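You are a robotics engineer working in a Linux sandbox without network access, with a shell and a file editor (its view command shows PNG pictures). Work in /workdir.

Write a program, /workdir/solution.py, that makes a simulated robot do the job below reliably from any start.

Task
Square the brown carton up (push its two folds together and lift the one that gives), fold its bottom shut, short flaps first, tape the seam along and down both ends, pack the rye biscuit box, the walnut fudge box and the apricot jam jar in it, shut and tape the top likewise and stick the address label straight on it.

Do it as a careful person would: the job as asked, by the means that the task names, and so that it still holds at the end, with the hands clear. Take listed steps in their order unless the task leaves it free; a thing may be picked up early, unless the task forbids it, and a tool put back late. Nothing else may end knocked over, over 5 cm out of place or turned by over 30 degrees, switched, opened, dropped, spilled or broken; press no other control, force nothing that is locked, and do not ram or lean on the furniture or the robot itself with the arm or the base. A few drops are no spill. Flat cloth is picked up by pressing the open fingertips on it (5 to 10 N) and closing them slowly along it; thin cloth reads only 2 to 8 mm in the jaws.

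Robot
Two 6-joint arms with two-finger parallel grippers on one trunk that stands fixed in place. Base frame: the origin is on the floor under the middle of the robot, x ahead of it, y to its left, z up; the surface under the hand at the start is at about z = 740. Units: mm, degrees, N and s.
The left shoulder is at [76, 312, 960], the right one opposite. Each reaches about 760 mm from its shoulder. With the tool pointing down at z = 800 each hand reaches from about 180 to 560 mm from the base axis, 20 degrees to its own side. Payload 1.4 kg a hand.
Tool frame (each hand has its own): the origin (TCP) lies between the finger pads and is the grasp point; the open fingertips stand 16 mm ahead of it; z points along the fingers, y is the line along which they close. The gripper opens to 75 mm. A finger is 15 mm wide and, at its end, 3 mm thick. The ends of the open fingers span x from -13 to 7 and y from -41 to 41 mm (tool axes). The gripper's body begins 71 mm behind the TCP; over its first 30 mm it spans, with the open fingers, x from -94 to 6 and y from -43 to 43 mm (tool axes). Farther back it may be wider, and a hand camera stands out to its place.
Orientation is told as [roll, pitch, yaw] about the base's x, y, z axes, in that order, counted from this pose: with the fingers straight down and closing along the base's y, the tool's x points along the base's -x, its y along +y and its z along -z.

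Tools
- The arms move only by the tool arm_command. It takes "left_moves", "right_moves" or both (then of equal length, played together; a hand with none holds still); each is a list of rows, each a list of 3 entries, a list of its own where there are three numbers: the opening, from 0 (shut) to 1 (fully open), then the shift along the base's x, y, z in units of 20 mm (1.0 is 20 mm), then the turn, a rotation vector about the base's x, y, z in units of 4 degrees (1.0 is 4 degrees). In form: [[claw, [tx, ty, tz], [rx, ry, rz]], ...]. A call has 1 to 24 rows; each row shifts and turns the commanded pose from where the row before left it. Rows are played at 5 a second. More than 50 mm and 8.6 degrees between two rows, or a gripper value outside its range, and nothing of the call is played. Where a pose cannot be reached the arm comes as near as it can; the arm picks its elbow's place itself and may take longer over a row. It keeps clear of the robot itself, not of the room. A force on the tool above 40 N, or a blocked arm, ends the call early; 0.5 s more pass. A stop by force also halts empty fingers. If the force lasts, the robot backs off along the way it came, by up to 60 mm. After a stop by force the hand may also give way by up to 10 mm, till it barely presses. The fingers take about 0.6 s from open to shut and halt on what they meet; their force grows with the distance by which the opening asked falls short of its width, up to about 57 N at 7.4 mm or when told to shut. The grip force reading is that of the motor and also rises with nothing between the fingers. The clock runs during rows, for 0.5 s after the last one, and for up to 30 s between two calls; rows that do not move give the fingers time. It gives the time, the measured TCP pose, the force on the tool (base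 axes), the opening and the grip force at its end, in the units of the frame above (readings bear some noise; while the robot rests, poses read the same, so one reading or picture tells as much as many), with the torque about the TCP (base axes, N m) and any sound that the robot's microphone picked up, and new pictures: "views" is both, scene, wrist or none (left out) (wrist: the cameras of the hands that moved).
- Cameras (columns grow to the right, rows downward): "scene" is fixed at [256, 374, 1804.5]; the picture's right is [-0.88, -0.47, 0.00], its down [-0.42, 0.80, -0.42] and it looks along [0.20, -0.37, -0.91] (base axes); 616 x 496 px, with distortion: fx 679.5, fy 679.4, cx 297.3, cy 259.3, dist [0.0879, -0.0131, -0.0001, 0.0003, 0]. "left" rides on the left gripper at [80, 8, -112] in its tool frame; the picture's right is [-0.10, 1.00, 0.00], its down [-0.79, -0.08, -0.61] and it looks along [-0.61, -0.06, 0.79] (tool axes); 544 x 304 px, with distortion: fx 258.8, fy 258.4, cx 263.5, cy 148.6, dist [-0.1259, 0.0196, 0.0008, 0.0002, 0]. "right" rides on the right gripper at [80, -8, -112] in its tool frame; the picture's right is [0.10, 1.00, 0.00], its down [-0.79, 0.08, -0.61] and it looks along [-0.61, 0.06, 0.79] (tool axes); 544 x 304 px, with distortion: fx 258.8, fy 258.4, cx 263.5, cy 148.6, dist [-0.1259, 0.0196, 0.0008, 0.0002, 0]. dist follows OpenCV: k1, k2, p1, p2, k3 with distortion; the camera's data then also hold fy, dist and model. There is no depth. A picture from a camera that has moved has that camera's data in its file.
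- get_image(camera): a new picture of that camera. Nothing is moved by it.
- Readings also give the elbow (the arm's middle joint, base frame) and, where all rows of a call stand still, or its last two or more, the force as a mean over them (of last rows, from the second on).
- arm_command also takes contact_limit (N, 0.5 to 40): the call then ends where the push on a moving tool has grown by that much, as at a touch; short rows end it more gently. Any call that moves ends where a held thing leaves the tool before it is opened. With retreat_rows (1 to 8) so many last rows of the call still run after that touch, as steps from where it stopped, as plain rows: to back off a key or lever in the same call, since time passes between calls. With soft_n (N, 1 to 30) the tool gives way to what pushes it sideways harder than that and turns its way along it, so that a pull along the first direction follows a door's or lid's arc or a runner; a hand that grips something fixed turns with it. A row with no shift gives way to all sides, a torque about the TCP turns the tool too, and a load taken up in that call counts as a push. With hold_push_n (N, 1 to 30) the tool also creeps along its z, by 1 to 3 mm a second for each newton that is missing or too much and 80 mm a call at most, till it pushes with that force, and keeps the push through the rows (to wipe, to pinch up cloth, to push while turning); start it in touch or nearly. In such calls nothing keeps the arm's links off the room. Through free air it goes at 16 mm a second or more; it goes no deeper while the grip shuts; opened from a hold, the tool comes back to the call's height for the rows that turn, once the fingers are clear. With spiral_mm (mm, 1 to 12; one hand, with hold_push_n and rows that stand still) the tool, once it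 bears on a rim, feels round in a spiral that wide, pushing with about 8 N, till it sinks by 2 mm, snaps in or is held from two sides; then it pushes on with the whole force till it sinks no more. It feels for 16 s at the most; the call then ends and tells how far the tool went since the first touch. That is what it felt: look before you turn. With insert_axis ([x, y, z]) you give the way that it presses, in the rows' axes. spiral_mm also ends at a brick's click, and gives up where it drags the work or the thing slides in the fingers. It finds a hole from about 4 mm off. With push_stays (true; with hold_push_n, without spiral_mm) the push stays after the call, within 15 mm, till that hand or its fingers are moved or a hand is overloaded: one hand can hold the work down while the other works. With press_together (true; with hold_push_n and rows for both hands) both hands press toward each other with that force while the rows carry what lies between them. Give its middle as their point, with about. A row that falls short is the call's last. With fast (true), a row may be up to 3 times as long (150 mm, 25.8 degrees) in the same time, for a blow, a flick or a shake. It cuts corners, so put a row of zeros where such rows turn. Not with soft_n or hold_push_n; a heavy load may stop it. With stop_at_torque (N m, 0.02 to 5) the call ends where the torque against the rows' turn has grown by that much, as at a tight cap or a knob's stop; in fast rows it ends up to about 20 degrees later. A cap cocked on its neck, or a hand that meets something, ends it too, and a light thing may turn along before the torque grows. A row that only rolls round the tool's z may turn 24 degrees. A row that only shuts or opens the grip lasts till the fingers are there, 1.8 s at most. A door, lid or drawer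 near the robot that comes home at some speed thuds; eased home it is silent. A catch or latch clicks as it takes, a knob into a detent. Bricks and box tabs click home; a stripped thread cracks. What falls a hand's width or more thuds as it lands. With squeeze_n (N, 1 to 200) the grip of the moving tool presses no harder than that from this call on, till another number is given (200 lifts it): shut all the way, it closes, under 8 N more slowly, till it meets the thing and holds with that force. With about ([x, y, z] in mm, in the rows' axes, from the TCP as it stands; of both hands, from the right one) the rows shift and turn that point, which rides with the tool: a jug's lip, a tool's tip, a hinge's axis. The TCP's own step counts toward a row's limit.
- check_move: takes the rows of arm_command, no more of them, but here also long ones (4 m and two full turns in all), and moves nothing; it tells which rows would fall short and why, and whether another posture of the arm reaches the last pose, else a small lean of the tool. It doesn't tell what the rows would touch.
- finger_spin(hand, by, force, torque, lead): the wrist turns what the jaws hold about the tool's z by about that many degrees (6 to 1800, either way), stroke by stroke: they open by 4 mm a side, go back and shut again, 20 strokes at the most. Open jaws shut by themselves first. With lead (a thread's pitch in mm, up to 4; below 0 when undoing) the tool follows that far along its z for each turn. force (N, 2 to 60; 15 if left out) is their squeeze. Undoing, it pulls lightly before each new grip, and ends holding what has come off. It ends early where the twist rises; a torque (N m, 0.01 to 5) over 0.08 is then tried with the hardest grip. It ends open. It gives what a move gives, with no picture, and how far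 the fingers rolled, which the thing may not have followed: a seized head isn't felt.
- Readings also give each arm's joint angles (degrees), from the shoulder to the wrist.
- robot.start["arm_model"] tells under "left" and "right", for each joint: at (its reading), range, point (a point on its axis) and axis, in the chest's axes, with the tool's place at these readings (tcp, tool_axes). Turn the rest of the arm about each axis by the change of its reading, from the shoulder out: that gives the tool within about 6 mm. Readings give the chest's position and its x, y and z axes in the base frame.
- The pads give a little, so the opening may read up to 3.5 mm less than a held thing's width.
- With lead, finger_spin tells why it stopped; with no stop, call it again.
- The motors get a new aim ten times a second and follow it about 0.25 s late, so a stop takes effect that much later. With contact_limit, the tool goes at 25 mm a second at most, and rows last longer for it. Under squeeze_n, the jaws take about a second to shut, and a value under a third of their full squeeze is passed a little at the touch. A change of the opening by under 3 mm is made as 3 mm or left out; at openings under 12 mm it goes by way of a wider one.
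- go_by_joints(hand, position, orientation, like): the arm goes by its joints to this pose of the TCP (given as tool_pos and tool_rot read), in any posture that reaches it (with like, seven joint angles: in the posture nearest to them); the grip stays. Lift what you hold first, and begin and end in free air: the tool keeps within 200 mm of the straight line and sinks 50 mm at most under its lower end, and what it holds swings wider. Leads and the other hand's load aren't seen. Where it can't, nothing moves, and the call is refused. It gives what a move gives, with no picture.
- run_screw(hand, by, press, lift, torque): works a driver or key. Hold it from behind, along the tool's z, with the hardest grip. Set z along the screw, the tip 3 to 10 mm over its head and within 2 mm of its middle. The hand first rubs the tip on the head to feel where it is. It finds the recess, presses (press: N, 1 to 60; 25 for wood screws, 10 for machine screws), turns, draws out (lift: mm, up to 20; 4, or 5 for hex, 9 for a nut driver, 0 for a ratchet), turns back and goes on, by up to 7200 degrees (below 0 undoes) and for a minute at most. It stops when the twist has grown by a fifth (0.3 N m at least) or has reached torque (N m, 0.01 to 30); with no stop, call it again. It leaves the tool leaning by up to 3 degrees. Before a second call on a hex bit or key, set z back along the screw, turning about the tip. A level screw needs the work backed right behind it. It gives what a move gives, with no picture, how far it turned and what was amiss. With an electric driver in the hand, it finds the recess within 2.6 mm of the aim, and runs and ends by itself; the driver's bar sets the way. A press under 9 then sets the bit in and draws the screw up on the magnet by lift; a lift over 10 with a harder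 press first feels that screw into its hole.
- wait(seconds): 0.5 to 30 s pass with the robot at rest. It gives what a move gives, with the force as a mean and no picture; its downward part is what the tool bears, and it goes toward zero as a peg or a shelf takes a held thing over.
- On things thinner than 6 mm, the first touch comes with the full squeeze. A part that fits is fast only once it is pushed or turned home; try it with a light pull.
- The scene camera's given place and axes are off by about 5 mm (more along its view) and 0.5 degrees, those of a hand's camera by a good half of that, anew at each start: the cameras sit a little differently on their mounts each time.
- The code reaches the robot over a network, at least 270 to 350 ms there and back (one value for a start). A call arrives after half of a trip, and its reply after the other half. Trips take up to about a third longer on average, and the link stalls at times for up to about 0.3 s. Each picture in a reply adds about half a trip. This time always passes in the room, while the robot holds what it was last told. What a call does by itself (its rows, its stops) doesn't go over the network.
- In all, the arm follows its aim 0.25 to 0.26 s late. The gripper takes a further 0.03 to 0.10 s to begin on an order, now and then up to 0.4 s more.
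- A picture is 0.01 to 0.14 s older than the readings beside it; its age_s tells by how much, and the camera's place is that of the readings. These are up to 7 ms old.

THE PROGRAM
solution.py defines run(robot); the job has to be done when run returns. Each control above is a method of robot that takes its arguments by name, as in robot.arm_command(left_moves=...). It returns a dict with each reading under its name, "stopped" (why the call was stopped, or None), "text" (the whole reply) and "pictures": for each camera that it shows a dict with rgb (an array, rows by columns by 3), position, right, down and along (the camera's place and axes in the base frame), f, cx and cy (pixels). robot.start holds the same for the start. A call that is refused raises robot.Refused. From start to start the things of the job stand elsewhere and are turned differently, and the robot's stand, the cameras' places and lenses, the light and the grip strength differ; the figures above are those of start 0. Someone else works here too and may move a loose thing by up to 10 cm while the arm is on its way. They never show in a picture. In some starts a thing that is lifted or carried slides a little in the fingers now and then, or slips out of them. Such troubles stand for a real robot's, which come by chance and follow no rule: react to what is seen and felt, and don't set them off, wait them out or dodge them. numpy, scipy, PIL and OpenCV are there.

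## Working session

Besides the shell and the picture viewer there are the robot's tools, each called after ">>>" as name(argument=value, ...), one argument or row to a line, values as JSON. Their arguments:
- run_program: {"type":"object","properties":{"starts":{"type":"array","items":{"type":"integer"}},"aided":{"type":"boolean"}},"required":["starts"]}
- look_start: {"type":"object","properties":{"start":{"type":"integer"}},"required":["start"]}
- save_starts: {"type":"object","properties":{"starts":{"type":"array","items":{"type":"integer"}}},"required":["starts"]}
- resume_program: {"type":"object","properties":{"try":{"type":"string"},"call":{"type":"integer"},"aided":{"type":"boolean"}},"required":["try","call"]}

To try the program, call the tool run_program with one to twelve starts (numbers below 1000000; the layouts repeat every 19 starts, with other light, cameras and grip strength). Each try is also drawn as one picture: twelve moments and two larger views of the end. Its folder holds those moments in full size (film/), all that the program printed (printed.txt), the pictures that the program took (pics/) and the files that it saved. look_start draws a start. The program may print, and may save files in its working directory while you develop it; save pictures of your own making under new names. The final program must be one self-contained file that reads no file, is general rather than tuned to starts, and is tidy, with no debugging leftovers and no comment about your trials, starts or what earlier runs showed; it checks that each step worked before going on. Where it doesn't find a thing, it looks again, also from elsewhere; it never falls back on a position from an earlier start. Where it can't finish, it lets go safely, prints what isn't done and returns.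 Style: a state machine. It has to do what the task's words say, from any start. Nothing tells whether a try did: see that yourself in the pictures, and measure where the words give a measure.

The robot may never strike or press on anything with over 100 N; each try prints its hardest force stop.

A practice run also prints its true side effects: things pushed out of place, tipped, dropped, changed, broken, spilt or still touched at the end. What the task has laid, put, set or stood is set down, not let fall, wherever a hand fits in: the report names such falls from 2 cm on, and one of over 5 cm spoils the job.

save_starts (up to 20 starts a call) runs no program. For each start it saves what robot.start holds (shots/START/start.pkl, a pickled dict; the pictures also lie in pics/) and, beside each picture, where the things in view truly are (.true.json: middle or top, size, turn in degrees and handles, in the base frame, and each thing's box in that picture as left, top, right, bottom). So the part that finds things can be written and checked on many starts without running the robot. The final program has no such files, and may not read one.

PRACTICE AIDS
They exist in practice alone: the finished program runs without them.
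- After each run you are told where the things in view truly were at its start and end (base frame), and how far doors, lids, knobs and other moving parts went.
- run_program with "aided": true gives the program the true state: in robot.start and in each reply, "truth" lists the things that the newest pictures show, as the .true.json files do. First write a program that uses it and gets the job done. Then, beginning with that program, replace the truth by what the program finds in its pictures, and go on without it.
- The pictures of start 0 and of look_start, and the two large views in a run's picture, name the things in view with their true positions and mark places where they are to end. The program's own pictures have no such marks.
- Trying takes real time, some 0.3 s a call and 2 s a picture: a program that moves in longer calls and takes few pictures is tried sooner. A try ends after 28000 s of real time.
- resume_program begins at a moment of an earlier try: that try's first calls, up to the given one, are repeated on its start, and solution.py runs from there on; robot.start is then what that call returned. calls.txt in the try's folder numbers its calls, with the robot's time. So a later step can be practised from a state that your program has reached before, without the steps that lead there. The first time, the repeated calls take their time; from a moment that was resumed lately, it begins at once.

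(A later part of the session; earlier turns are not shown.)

```bash
cd /workdir; cat src/b_eyes.py
```

```text
# ---------------------------------------------------------------- the cameras

# How much a pixel looks like each stuff, from its lightness, red over blue and purple over green,
# all as logarithms and counted from the table's.
STUFFS = {
    'card': lambda l, r, p: (ramp(r, .14, .28) * ramp(r, 1.25, 1) * ramp(p, -.42, -.26) * ramp(p, .45, .25)
                             * ramp(l, -2.4, -1.9)),
    'blue': lambda l, r, p: ramp(r, -.13, -.3) * ramp(l, -1.9, -1.5),
    'yellow': lambda l, r, p: ramp(r, .3, .55) * ramp(p, -.2, -.36),
    'gold': lambda l, r, p: ramp(r, .12, .3) * ramp(p, .1, -.05),
    'roll': lambda l, r, p: ramp(r, .45, .7) * ramp(p, .55, .3),
    'red': lambda l, r, p: ramp(r, .25, .45) * ramp(p, .25, .45),
    'dark': lambda l, r, p: ramp(l, -.35, -.6) * ramp(r, .12, 0),
    'white': lambda l, r, p: ramp(l, -.35, 0) * ramp(r, .22, .1),
}
EDGES = [(k, np.roll([0, i, j], k)) for k in range(3) for i in (1, -1) for j in (1, -1)]
FINGERTIPS = np.array([[7, 38.8, 16], [7, -38.8, 16]])
PLAN_STEP, PLAN_CORNER, PLAN_SHAPE = 4, vec(100, -760), (200, 380)


class View:
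    """A picture, its camera, and the arms' readings when it was taken."""

    def __init__(self, camera, picture, readings, load=0):
        self.camera, self.readings = camera, readings
        self.play = (.5, .02) if camera == 'scene' else vec(.8, .25) * max(1, load / 3.5 - 1)
        self.told = Pose(vec(*picture['position']), np.column_stack([picture[k] for k in ('right', 'down', 'along')]))
        self.eye, self.R = self.told[:2]
        self.K = np.array([[picture['f'], 0, picture['cx']],
                           [0, picture.get('fy', picture['f']), picture['cy']], [0, 0, 1.]])
        self.dist = vec(*picture.get('dist', [0] * 5))
        self.rgb = np.asarray(picture['rgb'])
        self.hands, self.hidden, self.maps = readings, [], {}
        self.smooth = cv2.GaussianBlur(self.rgb.astype(np.float32), (0, 0), .8) + 6
        red, green, blue = np.moveaxis(np.log(self.smooth), -1, 0)
        colour = np.stack([np.log(self.smooth.mean(2)), red - blue, red + blue - 2 * green], -1)
        self.colour = (colour - self.table_colour(colour)).astype(np.float32)

    def table_colour(self, colour):
        grid = np.mgrid[200:700:8, -600:600:8].reshape(2, -1).T
        uv = self.project(np.column_stack([grid, np.full(len(grid), TABLE)]))
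        uv = uv[self.inside(uv)].astype(int)
        seen = colour[uv[:, 1], uv[:, 0]] if len(uv) > 300 else colour.reshape(-1, 3)
        light = seen[seen[:, 0] > np.percentile(seen[:, 0], 90) - .6]
        if (light[:, 0] < 5.52).mean() > .1:
            light = light[light[:, 0] < 5.52]
        return np.median(light[light[:, 1] < np.percentile(light[:, 1], 12) + .2], 0)

    def inside(self, uv, border=1):
        return ((uv > border) & (uv < vec(*self.rgb.shape[1::-1]) - 1 - border)).all(-1)

    def project(self, points):
        local = (points - self.eye) @ self.R
        x, y = np.moveaxis(local[..., :2] / np.maximum(local[..., 2:], 1e-3), -1, 0)
        k1, k2, p1, p2, k3 = self.dist
        r = np.minimum(x * x + y * y, 3)
        bent = np.stack([x * k + 2 * p1 * x * y + p2 * (r + 2 * x * x),
                         y * k + 2 * p2 * x * y + p1 * (r + 2 * y * y)], -1)
        return np.where((r < 3)[..., None], bent * np.diag(self.K)[:2] + self.K[:2, 2], -1e4)

    def rays(self, uv):
        flat = cv2.undistortPointsIter(uv.reshape(-1, 1, 2), self.K, self.dist, None, None, (3, 20, 1e-7))
        rays = np.column_stack([flat.reshape(-1, 2), np.ones(len(flat))]) @ self.R.T
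        return rays / norm(rays)[:, None]

    def like(self, stuff):
        if stuff not in self.maps:
            self.maps[stuff] = STUFFS[stuff](*np.moveaxis(self.colour, -1, 0)).astype(np.float32)
        return self.maps[stuff]

    @staticmethod
    def sample(image, uv):
        uv = uv.astype(np.float32)
        return cv2.remap(image, uv[..., 0], uv[..., 1], cv2.INTER_LINEAR, borderMode=cv2.BORDER_REPLICATE)

    def uncovered(self, blocks):
        """1 where the picture shows none of the blocks."""
        mask = np.ones(self.rgb.shape[:2], np.uint8)
        signs = np.array([(i, j, k) for i in (1, -1) for j in (1, -1) for k in (1, -1)])
        for b in blocks:
            local = (b.mid + (signs * b.half) @ b.axes.T - self.eye) @ self.R
            if local[:, 2].max() > 15:
                uv = local[:, :2] / np.maximum(local[:, 2:], 15) * np.diag(self.K)[:2] + self.K[:2, 2]
                cv2.fillConvexPoly(mask, cv2.convexHull(uv.astype(np.int32)), 0)
        return mask.astype(np.float32)

    def plan(self, image, height, covers=()):
        """The image as seen from straight above at that height, and where it is valid."""
        grid = np.moveaxis(np.indices(PLAN_SHAPE), 0, -1) * PLAN_STEP + PLAN_CORNER
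        uv = self.project(np.dstack([grid, np.full(PLAN_SHAPE, height)]))
        valid = self.inside(uv) * self.sample(self.uncovered(self.hidden + list(covers)), uv)
        return self.sample(image, uv), valid.astype(np.float32)

    def cast(self, rays, blocks):
        """The first block that each ray meets (-1 for none), how far off it is and its normal there."""
        mid, axes, half = stacked(blocks)
        origin = np.einsum('bi,bij->bj', self.eye - mid, axes)
        way = (rays @ axes.transpose(1, 0, 2).reshape(3, -1)).reshape(len(rays), -1, 3)
        way = np.where(np.abs(way) < 1e-9, 1e-9, way)
        near, far = -origin / way - half / np.abs(way), -origin / way + half / np.abs(way)
        depth = near.max(2)
        depth = np.where((depth < far.min(2)) & (depth > 0), depth, 1e9)
        first, each = depth.argmin(1), np.arange(len(rays))
        normal = axes[first, :, near[each, first].argmax(1)]
        return np.where(depth[each, first] < 1e9, first, -1), depth[each, first], normal

    def outline(self, blocks):
        """Samples on the edges that show: their block, place on it, outward normal and the stuff behind."""
        samples = []
        for i, b in enumerate(blocks):
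            scale = self.K[0, 0] / max(norm(b.mid - self.eye), 60)
            for k, middle in EDGES if b.stuff in STUFFS else ():
                count = min(int(2 * b.half[k] * scale / 7 + .5), 24)
                samples += [(i, k, *(middle + np.eye(3)[k] * ((2 * j + 1) / count - 1))) for j in range(count)]
        samples = np.array(samples).reshape(-1, 5)
        owner, along, place = samples[:, 0].astype(int), samples[:, 1].astype(int), samples[:, 2:]
        points = points_on(blocks, owner, place)
        uv, depth = self.project(points), norm(points - self.eye)
        tangent = self.project(points + stacked(blocks)[1][owner, :, along]) - uv
        keep = self.inside(uv, 3) & (norm(tangent) * depth / self.K[0, 0] > .3)
        owner, place, uv, depth, tangent = (a[keep] for a in (owner, place, uv, depth, tangent))
        if not len(owner):
            return owner, place, uv, owner
        normal = tangent[:, ::-1] * (1, -1) / norm(tangent)[:, None]
        everything = blocks + self.hidden
        (a, depth_a, face_a), (b, depth_b, face_b) = (
            self.cast(self.rays(uv + s * .25 * normal), everything) for s in (-1, 1))
        flip = depth_b < depth_a
        normal[flip] *= -1
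        a, b = np.where(flip, b, a), np.where(flip, a, b)
        stuffs = np.array([each.stuff for each in everything] + [''])
        mine = ((a == owner) | (b == owner)) & (np.abs(np.minimum(depth_a, depth_b) - depth) < 4)
        shows = (np.abs(depth_a - depth_b) > 3) | (np.abs((face_a * face_b).sum(1)) < .8) | (stuffs[a] != stuffs[b])
        keep = mine & shows & (stuffs[a] == stuffs[owner])
        return owner[keep], place[keep], normal[keep], stuffs[b][keep]

    def evidence(self, uv, normal, inner, outer, reach):
        """For each sample and half pixel along its normal: how much an edge of its kind shows there."""
        steps = np.arange(-reach - 3, reach + 3.1, .5)[None, :, None]
        tangent = normal[:, ::-1] * (1, -1)
        lines = [uv[:, None] + steps * normal[:, None] + k * tangent[:, None] for k in (-2, 0, 2)]

        def read(image):
            return sum(self.sample(image, line) for line in lines) / 3

        rgb = read(self.smooth)
        change = rgb[:, 8:-4] - rgb[:, 4:-8]
        red, green, blue = np.moveaxis(2 * change / (rgb[:, 8:-4] + rgb[:, 4:-8]), -1, 0)
        slope = np.sqrt((red + green + blue) ** 2 / 9 + 1.5 * (red - blue) ** 2 + .7 * (red + blue - 2 * green) ** 2)
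        steep = norm(change)
        peak = ramp(steep / (cv2.dilate(steep, np.ones((1, 7), np.uint8)) + 1e-6), .75, 1)
        edge = peak * slope ** 2 / (slope ** 2 + .11 ** 2)
        for stuff in set(inner):
            like = read(self.like(stuff))
            within, beyond = np.maximum(like[:, 1:-11], like[:, 3:-9]), like[:, 12:]
            fits = np.where((outer == stuff)[:, None], .6 * np.maximum(beyond, .4), 1 - .8 * beyond)
            edge = np.where((inner == stuff)[:, None], edge * within * fits, edge)
        return edge * self.inside(lines[1][:, 6:-6], 2)


def points_on(blocks, owner, place):
    mid, axes, half = stacked(blocks)
    return mid[owner] + np.einsum('nij,nj->ni', axes[owner], place * half[owner])


def fit_edges(view, model, mean, cov, random):
    """Fits the edges of model(x) to the picture, from many starts and from coarse to fine.

    Gives x, its covariance, and for each edge sample its block and whether it was found.
    """
    root, size = np.linalg.cholesky(cov), len(mean)
    best = np.zeros(size)
    for stage in range(3):
        x = mean + root @ best
        blocks = model(x)
        owner, place, normal, outer = view.outline(blocks)
        if not len(owner):
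            return mean, cov, owner, owner > 0
        uv = view.project(points_on(blocks, owner, place))
        nudged = [view.project(points_on(model(x + .01 * column), owner, place)) for column in root.T]
        slopes = np.clip(np.column_stack([((near - uv) * normal).sum(1) * 100 for near in nudged]), -99, 99)
        spread = np.percentile(norm(slopes), 80)
        reach = int(np.clip(spread * .6 / stage, 5, 14) if stage else np.clip(2.5 * spread, 6, 60))
        edge = view.evidence(uv, normal, np.array([b.stuff for b in blocks])[owner], outer, reach)
        steps, each = np.arange(-reach, reach + .1, .5), np.arange(len(owner))
        tries = best + np.vstack([np.zeros(size), random.normal(size=(40, size)) * (.2 / stage if stage else 1)])

        def under(table, shifts):
            column = np.clip(np.rint((shifts + reach) * 2).astype(int), 0, len(steps) - 1)
            return table[each, column] * (np.abs(shifts) <= reach)

        for blur in [s for s in (9, 6, 4, 4, 2.5, 2.5, 1.6, 1.6, 1, 1, 1) if s <= reach / 2.5]:
            mass, moment = (gaussian_filter1d(e, 2 * blur, mode='constant') * blur * 2.1 for e in (edge, edge * steps))
            shifts = (tries - best) @ slopes.T
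            near = under(mass, shifts)
            weight = near / (near + .3) / (2.5 * max(blur / 2, 1)) ** 2
            information = (slopes.T * weight[:, None]) @ slopes + np.eye(size)
            pull = (weight * (under(moment / (mass + 1e-6), shifts) - shifts)) @ slopes - tries
            tries = tries + np.linalg.solve(information, pull[..., None])[..., 0]
        near = under(mass, (tries - best) @ slopes.T)
        winner = np.argmax(np.log(np.minimum(near, 1) + .3).sum(1) / 3 - (tries ** 2).sum(1) / 2)
        best = tries[winner]
    return mean + root @ best, root @ np.linalg.inv(information[winner]) @ root.T, owner, near[winner] > .3


def looking(hand, eye, target, roll):
    """The tool pose that puts the hand's camera at eye and shows the target just past the fingertips."""
    side = SIDE[hand]
    camera = frame(vec(-.43, -.04 * side, .93), x=vec(-.1 * side, 1, 0))
    along = unit(target - eye)
    R = rot(along, roll) @ frame(along, x=np.cross(along, Z + .01 * X)) @ camera.T
    return Pose(eye - R @ vec(80, 8 * side, -112), R)


# ---------------------------------------------------------------- what is in the room

LONG, WIDE, FLAP = 101., 77., 75.  # from the carton's middle to its hinges; the flaps' length
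RIM = {'bottom': 922., 'top': 848.}  # height of the long hinges with that end up
GOODS = {'rye biscuit box': (115, 55, 40), 'walnut fudge box': (105, 52, 36), 'apricot jam jar': (54, 54, 50)}
RYE, FUDGE, JAR = GOODS
ROLLER = vec(141.5, -50.5, 0)  # from the middle of the gun
HANDLE = vec(-175, 33.5, -5)  # where the hand holds the gun, from the roller
GUN = drum((38, 8, 2), 54, 49, 'roll') + [block((-83, -17, 0), (138, 21, 28), 'red')]
HELD_GUN = (moved(GUN, -ROLLER, np.eye(3)) + drum((0, 0, 0), 14, 48, 'roll')
            + [block((-44, -4, 0), (90, 1, 46), 'roll', rot(Z, -13))])  # from the roller
LABEL = vec(0, -30, 75)  # from the foot of the feeder
LEAFLET = [block((0, 76, 128), (450, 40, 305), 'white', rot(X, -27)), block((0, 115, 30), (430, 160, 60), 'white')]


def standing(blocks):
    return lambda x, y, yaw: moved(blocks, vec(x, y, TABLE), rot(Z, yaw))


def carton(skew, upper, lower):
    """Walls and flaps about the carton's middle, in the axes: near end, left side, up.

    The flaps come in the order near, far, left, right; None leaves them out.
    """
    across = vec(sin(skew), cos(skew), 0)
    blocks = []
    walls = ((X * LONG, across * WIDE, 4), (-X * LONG, across * WIDE, 4),
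             (across * WIDE, X * LONG, 0), (-across * WIDE, X * LONG, 0))
    for i, (mid, half, lower_by) in enumerate(walls):
        out = np.cross(unit(half), Z)
        out *= np.sign(out @ mid)
        height = 53 - lower_by
        blocks.append(sheet(mid - half - Z * height, 2 * half, Z * 2 * height))
        for up, angles in ((Z, upper), (-Z, lower)):
            if angles is not None:
                along = half - unit(half) * 2
                blocks.append(sheet(mid - along + up * height, 2 * along,
                                    FLAP * (up * cos(angles[i]) - out * sin(angles[i]))))
    return blocks


def flat_carton():
    blocks = []
    for mid, height, tilt, length, width in ((0, 1.8, 0, 202, 106), (175, 4.3, 2, 152, 98),
                                             (-24.5, 8, 2, 152, 98), (149, 10.8, 0, 202, 106)):
        for size in ((length, width, 3.5), (length - 6, width + 2 * FLAP + 1.5, 3.5)):
            blocks.append(block((mid, 0, height), size, 'card', rot(Y, -tilt)))
    return blocks


def seam_axes(seam):
    return np.column_stack([heading(seam), heading(seam - 90), Z])


def lying_carton(x, y, yaw, angle, flap):
    axes = np.column_stack([heading(yaw + 180), Z, heading(yaw - 90)])
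    middle = vec(x, y, TABLE + 1) + axes @ vec(-cos(angle), sin(angle), 0) * WIDE
    return moved(carton(angle - 90, (0, 0, flap, 0), (0, 0, 0, 0)), middle, axes)


def upright_carton(end):
    legs = (0, 0, 0, 0) if end == 'bottom' else None
    return lambda x, y, seam, skew, *flaps: moved(
        carton(skew, flaps, legs), vec(x, y, RIM[end] - 53), seam_axes(seam))


MODELS = {
    'flat carton': standing(flat_carton()),
    'lying carton': lying_carton,
    'bottom': upright_carton('bottom'),
    'top': upright_carton('top'),
    RYE: standing([block((0, 0, 19.7), (113.5, 53.5, 39.4), 'blue')]),
    FUDGE: standing([block((0, 0, 17.7), (103.5, 50.5, 35.4), 'yellow')]),
    JAR: standing(drum((0, 0, 44.5), 25.5, 10, 'gold') + drum((0, 0, 19), 24.5, 38, 'other')),
    'feeder': standing([block((0, 4, 37), (119, 109, 74), 'dark'), block(LABEL, (70, 105, .4), 'white')]),
    'gun': standing(moved(GUN, Z * 29, np.eye(3))),
    'held gun': lambda *x: moved(HELD_GUN, x[:3] - turn(x[3:]) @ HANDLE, turn(x[3:])),
}
# For the search from above: the least score, the turns to try, and patches
# (stuff, height, middle, size, weight of the rim round it).
PATTERNS = {
    'flat carton': (.5, range(-140, -39, 5), [('card', 10, (75, 0), (350, 256), 1)]),
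    'leaflet': (.52, range(-126, -53, 3), [('card', 42, (102, 21), (88, 58), 1), ('card', 46, (-98, 24), (84, 58), 1),
                                           ('card', 130, (-45, 66), (80, 56), .5)]),
    'feeder': (.38, range(-140, -39, 10), [('dark', 65, (0, 4), (120, 110), .5), ('white', 75, (0, -20), (64, 80), 1)]),
    'gun': (.38, range(-60, 91, 6), [('roll', 45, (38, 8), (96, 96), .5), ('red', 56, (38, 8), (52, 52), .5),
                                     ('red', 35, (-83, -17), (139, 24), .5)]),
    RYE: (.36, range(-180, 0, 10), [('blue', 30, (30, 0), (58, 60), .3), ('blue', 30, (-30, 0), (58, 60), .3),
                                    ('white', 40, (0, 0), (90, 36), .3)]),
    FUDGE: (.3, range(-180, 0, 10), [('yellow', 28, (27, 0), (54, 57), .3), ('yellow', 28, (-27, 0), (54, 57), .3),
                                     ('white', 36, (0, 0), (82, 34), .3)]),
    JAR: (.45, [0], [('gold', 48, (0, 0), (46, 46), 1.5), ('yellow', 48, (0, 0), (42, 42), 1.5)]),
}



def search(view, name, covers=()):
    """The places at which the picture looks most like that thing, best first."""
    least, yaws, patches = PATTERNS[name]
    plans = [view.plan(view.like(stuff), TABLE + height, covers) for stuff, height, *_ in patches]
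    half = int(max(norm(np.abs(mid) + vec(*size) / 2) for *_, mid, size, _ in patches) / PLAN_STEP) + 8
    grid = np.moveaxis(np.mgrid[-half:half + 1, -half:half + 1], 0, -1) * PLAN_STEP
    scores = []
    for yaw in yaws:
        score = 1
        for (like, valid), (*_, mid, size, rim_weight) in zip(plans, patches):
            out = (np.abs(grid @ rot(Z, yaw)[:2, :2] - mid) - vec(*size) / 2).max(-1)
            within, rim = out < 0, (out > 5) & (out < 20)
            kernel = within / within.sum() - rim_weight * rim / rim.sum()
            match = cv2.filter2D(like * valid, -1, kernel.astype(np.float32), borderType=cv2.BORDER_CONSTANT)
            score = score * np.maximum(match, 0) ** (1 / len(patches))
        scores.append(score)
    best, which = np.max(scores, 0), np.argmax(scores, 0)
    places = []
    for _ in range(3):
        i, j = np.unravel_index(best.argmax(), best.shape)
        if best[i, j] > least:
            places.append(vec(*(PLAN_CORNER + vec(i, j) * PLAN_STEP), yaws[which[i, j]]))
        cv2.circle(best, (int(j), int(i)), 14, 0, -1)
    return places


def search_outline(view, model, state, covers):
    """The state, shifted and turned to where the model's outline covers the most card."""
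    height = np.mean([b.mid[2] for b in model(*state)])
    like, valid = view.plan(view.like('card'), height, covers)
    here = np.rint((state[:2] - PLAN_CORNER) / PLAN_STEP).astype(int)
    best = (0, state)
    for by in range(-32, 33, 8):
        turned = state + by * np.eye(len(state))[2]
        within = 1 - view.plan(view.uncovered(model(*turned)), height)[0]
        within = cv2.getRectSubPix(within, (161, 161), (float(here[1]), float(here[0])))
        kernel = within - .5 * cv2.dilate(within, np.ones((11, 11)))
        match = cv2.filter2D((2 * like - 1) * valid, -1, kernel, borderType=cv2.BORDER_CONSTANT)
        match = cv2.getRectSubPix(match, (65, 65), (float(here[1]), float(here[0]))) * (1 - abs(by) / 800)
        if match.max() > best[0]:
            turned[:2] += (vec(*np.unravel_index(match.argmax(), match.shape)) - 32) * PLAN_STEP
            best = (match.max(), turned)
    return best[1]


class World:
    """One Gaussian belief about the errors of the cameras and joints and about where the things are."""

    def __init__(self, arms):
        self.arms = arms
        self.random = np.random.default_rng(0)
        self.mean, self.cov, self.slots = np.zeros(0), np.zeros((0, 0)), {}
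        self.things, self.fixed = [], []
        self.put('scene', np.zeros(6), (5, 5, 8, .5, .5, .5))
        for hand in HANDS:
            self.put(hand, (0, .6, -.7, 1.2, 0, 0), (1, .35, .5, 1, 1.6, 3.5))
            self.put(hand + ' camera', np.zeros(6), (2.5, 2.5, 4, .3, .3, .3))

    def __getitem__(self, name):
        return self.mean[self.slots[name]]

    def spread(self, name):
        return np.sqrt(np.diag(self.cov)[self.slots[name]])

    def put(self, name, value, spread):
        if name not in self.slots:
            self.slots[name] = np.arange(len(value)) + len(self.mean)
            self.mean, self.cov = np.pad(self.mean, (0, len(value))), np.pad(self.cov, (0, len(value)))
        slot = self.slots[name]
        self.mean[slot] = value
        self.cov[slot, :] = self.cov[:, slot] = 0
        self.cov[slot, slot] = np.square(spread)
        if name in MODELS and name not in self.things:
            self.things.append(name)

    def loosen(self, name, spread):
        slot = self.slots[name]
        self.cov[slot, slot] += np.square(spread)

    def forget(self, *names):
        self.things = [name for name in self.things if name not in names]

    def blocks(self, *but):
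        return self.fixed + [b for name in self.things if name not in but for b in MODELS[name](*self[name])]

    def shoot(self, camera):
        picture = self.arms.robot.get_image(camera=camera)['pictures'][camera]
        load = norm(self.arms.force(camera)) if camera in HANDS else 0
        return View(camera, picture, {hand: self.arms.reading(hand) for hand in HANDS}, load)

    def aim(self, view):
        """Sets the view's camera right; gives how its shift and turn depend on the belief."""
        camera, slopes = view.camera, np.zeros((6, len(self.mean)))
        view.hands = {hand: offset_pose(hand, reading, self[hand])._replace(grip=reading.grip)
                      for hand, reading in view.readings.items()}
        view.hidden = [b for hand in HANDS if hand != camera for b in arm_blocks(hand, view.hands[hand], 14)]
        view.eye, view.R = view.told[:2]
        mount = camera
        if camera in HANDS:
            mount, read, true = camera + ' camera', view.readings[camera], view.hands[camera]
            change = true.R @ read.R.T
            view.eye, view.R = true.p + change @ (view.eye - read.p), change @ view.R
            view.hidden += arm_blocks(camera, true, 6)[:11]
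            points, axes = (part[0] for part in chain(camera, solve(camera, true.p, true.R)[0])[2:])
            slopes[:, self.slots[camera]] = np.vstack([np.radians(np.cross(axes, view.eye - points)).T, axes.T])
        slopes[:, self.slots[mount]] = np.kron(np.eye(2), view.R)
        view.eye, view.R = view.eye + view.R @ self[mount][:3], view.R @ turn(self[mount][3:])
        return slopes

    def update(self, slopes, cov, change, cov_after):
        gain = self.cov @ slopes.T @ np.linalg.inv(cov)
        self.mean = self.mean + gain @ change
        self.cov = self.cov - gain @ (cov - cov_after) @ gain.T

    def observe(self, view, names, trial=False):
        """Refines the belief by the things' edges; gives for each how many were found, and of how many."""
        slopes = np.vstack([self.aim(view)] + [np.eye(len(self.mean))[self.slots[name]] for name in names])
        view.hidden += self.blocks(*names)
        mean = np.concatenate([np.zeros(6)] + [self[name] for name in names])
        cov = slopes @ self.cov @ slopes.T + np.diag(np.r_[np.repeat(view.play, 3) ** 2, np.full(len(mean) - 6, 1e-6)])
        cuts = np.cumsum([6] + [len(self.slots[name]) for name in names])

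        def parts(x):
            return [MODELS[name](*x[a:b]) for name, a, b in zip(names, cuts, cuts[1:])]

        def seen(x):
            back = turn(-x[3:6])
            return moved(sum(parts(x), []), view.eye - back @ (view.eye + x[:3]), back)

        x, cov_after, owner, found = fit_edges(view, seen, mean, cov, self.random)
        if not trial:
            self.update(slopes, cov, x - mean, cov_after)
        whose = np.repeat(np.arange(len(names)), [len(part) for part in parts(x)])[owner]
        return {name: (int(found[whose == i].sum()), int((whose == i).sum())) for i, name in enumerate(names)}

    def locate(self, view, name, spread=(10, 10, 6)):
        """Looks for a thing where it was and wherever it seems to be; tells whether it was found."""
        self.aim(view)
        known = name in self.things
        before = (self.mean.copy(), self.cov.copy())
        places = [self[name]] if known else []
        if name in PATTERNS:
            places += search(view, name, self.blocks(name))
        else:
            places.append(search_outline(view, MODELS[name], self[name], self.blocks(name)))
        best = (4, None)
        for place in places:
            self.put(name, place, spread)
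            found, count = self.observe(view, [name], trial=True)[name]
            if found > .3 * count and found > best[0] * 1.1:
                best = (found, place)
        if best[1] is not None:
            self.put(name, best[1], spread)
            self.observe(view, [name])
        elif known:
            self.mean, self.cov = before
        else:
            self.forget(name)
        return best[1] is not None

    def touch_table(self, hand):
        """Refines the belief by the fact that the hand's lowest fingertip is on the table."""
        reading = self.arms.reading(hand)
        q = solve(hand, reading.p, reading.R)[0] + self[hand]
        p, R, points, axes = (part[0] for part in chain(hand, q))
        tip = p + R @ tip_corner(R, -Z, reading.grip)
        slopes = np.zeros((1, len(self.mean)))
        slopes[0, self.slots[hand]] = np.radians(np.cross(axes, tip - points)[:, 2])
        flex = .07 * self.arms.force(hand)[2]
        self.update(slopes, slopes @ self.cov @ slopes.T + .2, vec(TABLE - tip[2] - flex), np.zeros((1, 1)))

    def measure_fingertips(self, hand, views):
        """Finds how the camera sits on the hand from where the open fingertips show."""
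        view, slot = views[0], self.slots[hand + ' camera']
        lightest = np.max([v.colour[..., 0] for v in views], 0)
        for tip in FINGERTIPS:
            slopes = self.aim(view)
            slopes[:, self.slots[hand]] = 0
            point = view.hands[hand].p + view.hands[hand].R @ tip
            uv = view.project(point)
            u, v = np.rint(uv).astype(int) - 16
            window = np.exp(lightest[v:v + 32, u:u + 32])
            low, high = np.percentile(window, (3, 70))
            dark = window < (low + high) / 2
            rows = np.nonzero(dark.sum(1) >= 2)[0]
            if high < 1.6 * low or not 0 < rows[0] < 28:
                continue
            shown = vec(u + np.nonzero(dark[rows[0] + 1])[0].mean(), v + rows[0])
            motions = np.vstack([-np.eye(3), -np.radians(np.cross(np.eye(3), point - view.eye))])
            slopes = (view.project(point + motions) - uv).T @ slopes
            cov = slopes @ self.cov @ slopes.T + .7 * np.eye(2)
            self.update(slopes, cov, shown - uv, np.zeros((2, 2)))

    def settle(self):
        """Hands the joints' offsets to the arms, and takes the cameras as known from now on."""
        for name in ['scene', *HANDS, *(hand + ' camera' for hand in HANDS)]:
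            self.put(name, self[name], 1e-3)
        self.arms.offsets = {hand: self[hand] for hand in HANDS}
```

```bash
cd /workdir; cat src/c_poses.py
```

```text
# ---------------------------------------------------------------- how the hands meet the carton

def touching(hand, point, R, force, grip=0, tip=None):
    """The pose that puts a point of the fingertips on that point and pushes there."""
    pose = Pose(point - R @ (tip_corner(R, force, grip) if tip is None else tip), R, grip)
    return pushing(hand, pose, (force, point))


def gun_grip(roller, axes, grip=0):
    """The right hand on the handle of the gun, with the hand's camera over the roll."""
    return Pose(roller + axes @ HANDLE, axes @ np.diag([1., -1, -1]) @ rot(Y, 8), grip)


def held_gun(hand):
    """The roller and the axes of the gun in a hand with that pose."""
    axes = hand.R @ gun_grip(np.zeros(3), np.eye(3)).R.T
    return hand.p - axes @ HANDLE, axes


GUN_BALLS = np.array([(x, 33.5, 0, 17) for x in range(-283, -155, 20)] + [(0, 0, z, 14) for z in (-16, 0, 16)]
                     + [(-103.5 + 36 * cos(t), 58.5 + 36 * sin(t), z, 21) for t in range(0, 360, 45) for z in (-10, 10)]
                     + [(-30, 21, z, 16) for z in (-14, 14)])


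def gun_balls():
    """Balls that cover the gun, in the axes of the hand that holds it."""
    grip = gun_grip(np.zeros(3), np.eye(3))
    return [(*((part[:3] - grip.p) @ grip.R), part[3]) for part in GUN_BALLS]


def lying_gun(place, lift=0):
    """The roller and the axes of the gun while it lies at that place."""
    axes = rot(Z, place[2])
    return vec(*place[:2], TABLE + 29 + lift) + axes @ ROLLER, axes


def gun_pinch(place, pitch, lift=0, grip=0):
    """The right hand on the handle the other way round, as it can reach it where the gun first lies."""
    roller, axes = lying_gun(place, lift)
    return Pose(roller + axes @ vec(-225, 33.5, -1), axes @ rot(Y, -pitch) @ DOWN, grip)


def gun_turning(start, end):
    """The places through which the gun goes as it turns about its roll."""
    def roll(yaw):
        return rot(Z, yaw) @ vec(38, 8, 0)

    return [place - roll(place[2]) for place in np.linspace(start + roll(start[2]), end + roll(end[2]), 7)]


def goods_grip(name, place, azimuth, lift=0, grip=1):
    """The left hand on one of the goods, pointing along that azimuth."""
    past, height, dip = (-5, 32, 54) if name == JAR else (GOODS[name][0] / 2 - 15, 28, 80)
    return Pose(vec(*place[:2], TABLE + height + lift) + heading(azimuth) * past,
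                frame(heading(azimuth, dip), y=heading(azimuth + 90)), grip)


class Sleeve:
    """The carton while it lies: u runs from its left fold to the right one, v away from the robot."""

    def __init__(self, x, y, yaw, along=0, tilts=((0, 30), (0, 30))):
        self.u, self.v = heading(yaw), heading(yaw + 90)
        self.origin = vec(x, y, TABLE) + self.v * along
        self.upright = rot(Z, yaw + 90) @ DOWN
        self.pitch = {hand: rot(self.u, pitch) for hand, (pitch, _) in zip(HANDS, tilts)}
        self.lean = {hand: lean for hand, (_, lean) in zip(HANDS, tilts)}
        self.felt, self.floor = {hand: 0 for hand in HANDS}, 0

    def edge(self, hand, R):
        return vec(np.interp(R[2, 0], (-.1, .1), (7, -13)), -3 * SIDE[hand], 16)

    def finger(self, hand, u, z, force=0):
        """The leading edge of a shut hand's fingertips at that place, pushing toward the other hand."""
        side = SIDE[hand]
        R = self.pitch[hand] @ rot(self.v, -side * self.lean[hand]) @ self.upright
        point = self.origin + self.u * (u + self.felt[hand]) + Z * (z + self.floor * (hand == 'left'))
        return touching(hand, point, R, side * force * self.u, 0, self.edge(hand, R))

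    def beside(self, out, heights):
        return {hand: self.finger(hand, u - SIDE[hand] * out, z) for hand, u, z in zip(HANDS, (-101, 251), heights)}

    def squeezed(self, angle, force, heights):
        """Both folds pushed together, where their layers meet, while the right one rises."""
        return {'left': self.finger('left', -101 + .3 * force, heights[0], force),
                'right': self.finger('right', 101 + 150 * cos(angle) - .3 * force,
                                     heights[1] + 150 * sin(angle) - 5 - angle / 12, force)}

    def on_top(self, hand):
        u = -20 if hand == 'left' else 150
        return self.origin + self.u * u + Z * (10 + u / 100)

    def pressing(self, z, forces=None):
        """Both hands on top of the flat carton."""
        return {hand: touching(hand, self.on_top(hand) + Z * z,
                               self.pitch[hand] @ rot(self.v, -SIDE[hand] * 12) @ self.upright,
                               forces[hand] if forces else -.01 * Z) for hand in HANDS}

    def astride(self, angle, shift, press=0, out=0):
        """The right hand's fingers on both sides of the raised fold."""
        R = rot(self.v, 24) @ self.pitch['right'] @ self.upright
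        u = shift + out + 103 + 150 * cos(angle) - min(12 * cos(angle) / sin(angle), 5)
        tip = vec(np.interp(R[2, 0], (-.1, .1), (7, -13)), -22, 16)
        return Pose(self.origin + self.u * u + Z * (150 * sin(angle) - 11 - press) - R @ tip, R, 44 / OPENING)

    def opened(self, angle, shift):
        return {'left': self.finger('left', shift - 102, np.interp(angle, (40, 90), (7, 18)), 2),
                'right': self.astride(angle, shift, np.interp(angle, (40, 80), (8, 0)))}


def upper_hinge(x, y, yaw, angle):
    """The hinge of the lying carton's upper flap on the robot's side."""
    return vec(x, y, TABLE + 1 + 2 * WIDE * sin(angle)) + heading(yaw) * WIDE * cos(angle) - heading(yaw + 90) * 53


def flap_pinch(hinge, azimuth, angle, grip=0, reach=52):
    """The right hand on a flap that leans toward it, at that angle over the level."""
    along = heading(azimuth, angle)
    return Pose(hinge - along * reach, frame(along, x=heading(azimuth - 90)), grip)


def scooping(hinge, azimuth, dip):
    """The right hand's lower finger gets under a level flap; then the fingers shut and bend it up between them."""
    R = flap_pinch(hinge, azimuth, dip).R

    def tip_at(finger, out, up, gap):
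        tip = R[:, 2] * 16 + finger * heading(azimuth, dip - 90) * gap / 2
        return Pose(hinge - heading(azimuth) * out + Z * up - tip, R, gap / OPENING)

    return ([tip_at(-1, out, up, 64) for out, up in ((92, 35), (92, -14), (66, -24))]
            + [tip_at(1, 29, 11, 52), tip_at(1, 33, 3, 40)]
            + [tip_at(1, 36 * cos(t), 36 * sin(t), 39 * sin(dip - t) + 4) for t in np.linspace(0, dip, 5)])


def crease(angle, reach):
    """The force that holds a flap at that angle."""
    return np.interp(angle, (0, 12, 100), (0, 340, 420)) / reach


class Rim:
    """The upright carton's upper end: s runs along the seam to the near end, o to the left, z up from the hinges."""

    def __init__(self, end, x, y, seam, skew=0):
        self.end, self.seam, self.skew = end, seam, skew
        self.middle, self.axes = vec(x, y, RIM[end]), seam_axes(seam)
        self.a, self.d = self.axes[:, 0], self.axes[:, 1]

    def at(self, s, o, z):
        return self.middle + self.axes @ vec(s, o, z)

    def way(self, s, o, z):
        return self.axes @ vec(s, o, z)

    def flap(self, name, angle, reach, along, gap):
        """A point on the outer face of a flap, and the direction that folds it."""
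        across = self.way(sin(self.skew), cos(self.skew), 0)
        sign = 1 if name in ('near', 'left') else -1
        if name in ('near', 'far'):
            hinge, out = self.at(sign * LONG, 0, -4) + across * along, sign * np.cross(Z, across)
        else:
            hinge, out = self.at(along, 0, 0) + sign * WIDE * across, sign * self.d
        normal = out * cos(angle) + Z * sin(angle)
        return hinge + (Z * cos(angle) - out * sin(angle)) * reach + normal * gap, -normal

    def from_near(self, dip, roll=0):
        return rot(self.a, roll) @ frame(heading(self.seam + 180, dip), y=self.d)

    def from_right(self, dip, roll=0):
        return rot(self.d, roll) @ frame(heading(self.seam - 90, dip), y=self.a)

    def tipped(self, tilt, last_angle, lift=0):
        """The right hand on the left flap while the carton is tilted on the lower edge of its right side."""
        hinge = self.at(0, 154 * sin(tilt) - 181 * cos(tilt) - WIDE, 181 * sin(tilt) + 154 * cos(tilt) - 182 + lift)
        return flap_pinch(hinge, self.seam - 90, np.interp(tilt, (55, 90), (70, last_angle)))

    def spreading(self, out, z, force=0):
        """Both hands inside, bearing outward on the long flaps."""
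        left, right, half = self.from_near(58, 18), self.from_right(52), WIDE * cos(self.skew) + out
        along = WIDE * sin(self.skew)
        return {'left': touching('left', self.at(15 + along, half, z), left, self.d * force, 0, vec(-3, 11, -12)),
                'right': touching('right', self.at(15 - along, -half, z), right, -self.d * force, 0, vec(7, 0, -12))}

    def on_near(self, angle, gap=0, effort=1):
        """The left hand's fingertips near the edge of the near flap."""
        point, way = self.flap('near', angle, 63, 0, gap)
        dip = np.interp(angle, (15, 45, 85), (40, 42, 46) if self.end == 'top' else (22, 32, 44))
        return touching('left', point, self.from_near(dip), way * (crease(angle, 63) * effort + .01))

    def on_creased(self, angle, gap=0):
        """The left hand on the near flap once it is creased, low enough to leave room for the right one."""
        point, way = self.flap('near', angle, 45, 8, gap)
        return touching('left', point, self.from_near(36), way * (6.5 * ramp(angle - 2 * gap, 50, 92) + .01))

    def behind_near(self, gap, z=-18, force=0):
        """The left hand's fingertips behind the near wall, just under its hinge."""
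        R = self.from_near(40 if self.end == 'top' else 22)
        return touching('left', self.at(LONG + 2 + gap, 0, z), R, -self.a * (force + .01))

    def on_far(self, angle, reach, along, gap=0, grip=1):
        """The far one of the right hand's open fingers on the far flap."""
        point, way = self.flap('far', angle, reach, along, gap)
        R = self.from_right(np.interp(angle, (0, 40, 90), (42, 50, 67)), np.interp(angle, (0, 60), (12, 20)))
        return touching('right', point, R, way * crease(angle, reach), grip, vec(7, -grip * OPENING / 2, 16))

    def folding_near(self, angle, gap=0):
        """The left hand folds the near flap; the right one backs the carton up, lower down on the far flap."""
        return {'left': self.on_near(angle, gap), 'right': self.on_far(9 * min(angle / 12, cos(angle)), 50, 0, gap)}

    def folding_far(self, angle, gap=0):
        """The right hand folds the far flap; the left one backs the carton up."""
        return {'left': self.behind_near(gap, force=crease(angle, 60) * cos(angle)),
                'right': self.on_far(angle, 60, np.interp(angle, (45, 90), (0, -32)), gap, .5)}

    def fork(self, z, roll=0, force=0):
        """The right hand's open fingers, one on each short flap."""
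        R = self.from_right(70, roll)
        return pushing('right', Pose(self.at(-38.5, -36, z) - R @ vec(7, -38.5, 16), R, 1), (-Z * force, self.at(0, -36, z)))

    def pinch_top(self, angle, grip=0, back=0):
        """The left hand's fingers round the upper edge of the left flap."""
        R = rot(self.a, -angle) @ self.from_near(58)
        return Pose(self.flap('left', angle, 64, 10, 0)[0] - R[:, 2] * back, R, grip)

    def pinch_left(self, angle, grip=0, back=0, lower=3):
        """The left hand's fingers round the near edge of the left flap."""
        bend = rot(self.a, -angle)
        R = bend @ self.from_near(42 if self.end == 'top' else 22)
        hinge = self.at(88 + WIDE * sin(self.skew), WIDE * cos(self.skew), -lower)
        return Pose(hinge + bend @ Z * 54 - R[:, 2] * back, R, grip)

    def on_left(self, angle, gap=0, force=0, reach=58, along=50):
        """The left hand's fingertips on the left flap, leaning out of the right hand's way."""
        point, way = self.flap('left', angle, reach, along, gap)
        return touching('left', point, frame(self.way(-.7, -.8, -1), x=self.a), way * (force + .01))

    def on_right(self, angle, gap=0, force=None):
        """The right hand's fingertips on the right flap; if no force is given, with the one that creases it."""
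        point, way = self.flap('right', angle, 60, np.interp(angle, (20, 45, 70, 90), (45, 30, 8, -5)), gap)
        R = self.from_right(np.interp(angle, (15, 45, 90), (18, 32, 56)), 15)
        force = crease(angle, 60) * np.interp(angle, (50, 90), (1, .7)) if force is None else force
        return touching('right', point, R, way * force, 0, tip_corner(R, way))

    def holding(self, z, force=0, o=0, grip=.8):
        """The left hand's open fingers, one on each long flap."""
        return touching('left', self.at(80, o, z), self.from_near(52), -Z * force, grip, vec(7, 0, 16))

    def holding_aside(self, gap, force=0):
        """The left hand on the left flap beside the tape."""
        return self.on_left(90, gap, force, 22, 20)

    def taping(self, s, z, lean, along=0, up=0, slip=np.zeros(3)):
        """The gun's roller at that place, its handle leaning toward the near end; slip is in the gun's axes."""
        roller, x = self.at(s, 0, z), -self.a * sin(lean) - Z * cos(lean)
        axes = np.column_stack([x, np.cross(x, self.d), -self.d])
        return pushing('right', gun_grip(roller - axes @ slip, axes),
                       (self.way(along, 0, up), roller), (Z * 4.5, roller + axes @ vec(-120, 45, 0)))

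    def between(self, s, z, gap=0, force=0, weight=0):
        """A fingertip of each hand on the long walls, so that the carton can swing between them."""
        axes = {'left': frame(self.way(-.58, -.66, -.48), y=self.way(0, 1, -.6)),
                'right': frame(self.way(.3, .8, -.5), y=self.a)}
        return {hand: touching(hand, self.at(s, SIDE[hand] * (WIDE + 2 + gap), z - self.middle[2]), R,
                               -SIDE[hand] * self.d * force + Z * weight, 0, tip_corner(R, -SIDE[hand] * self.d))
                for hand, R in axes.items()}

    def inside(self, s, o, z, dip, tilt=0):
        """The left hand over or in the carton, leaning so that its fingers point to the left."""
        return Pose(self.at(s, o, z - self.middle[2]), self.from_near(dip, -tilt))
```

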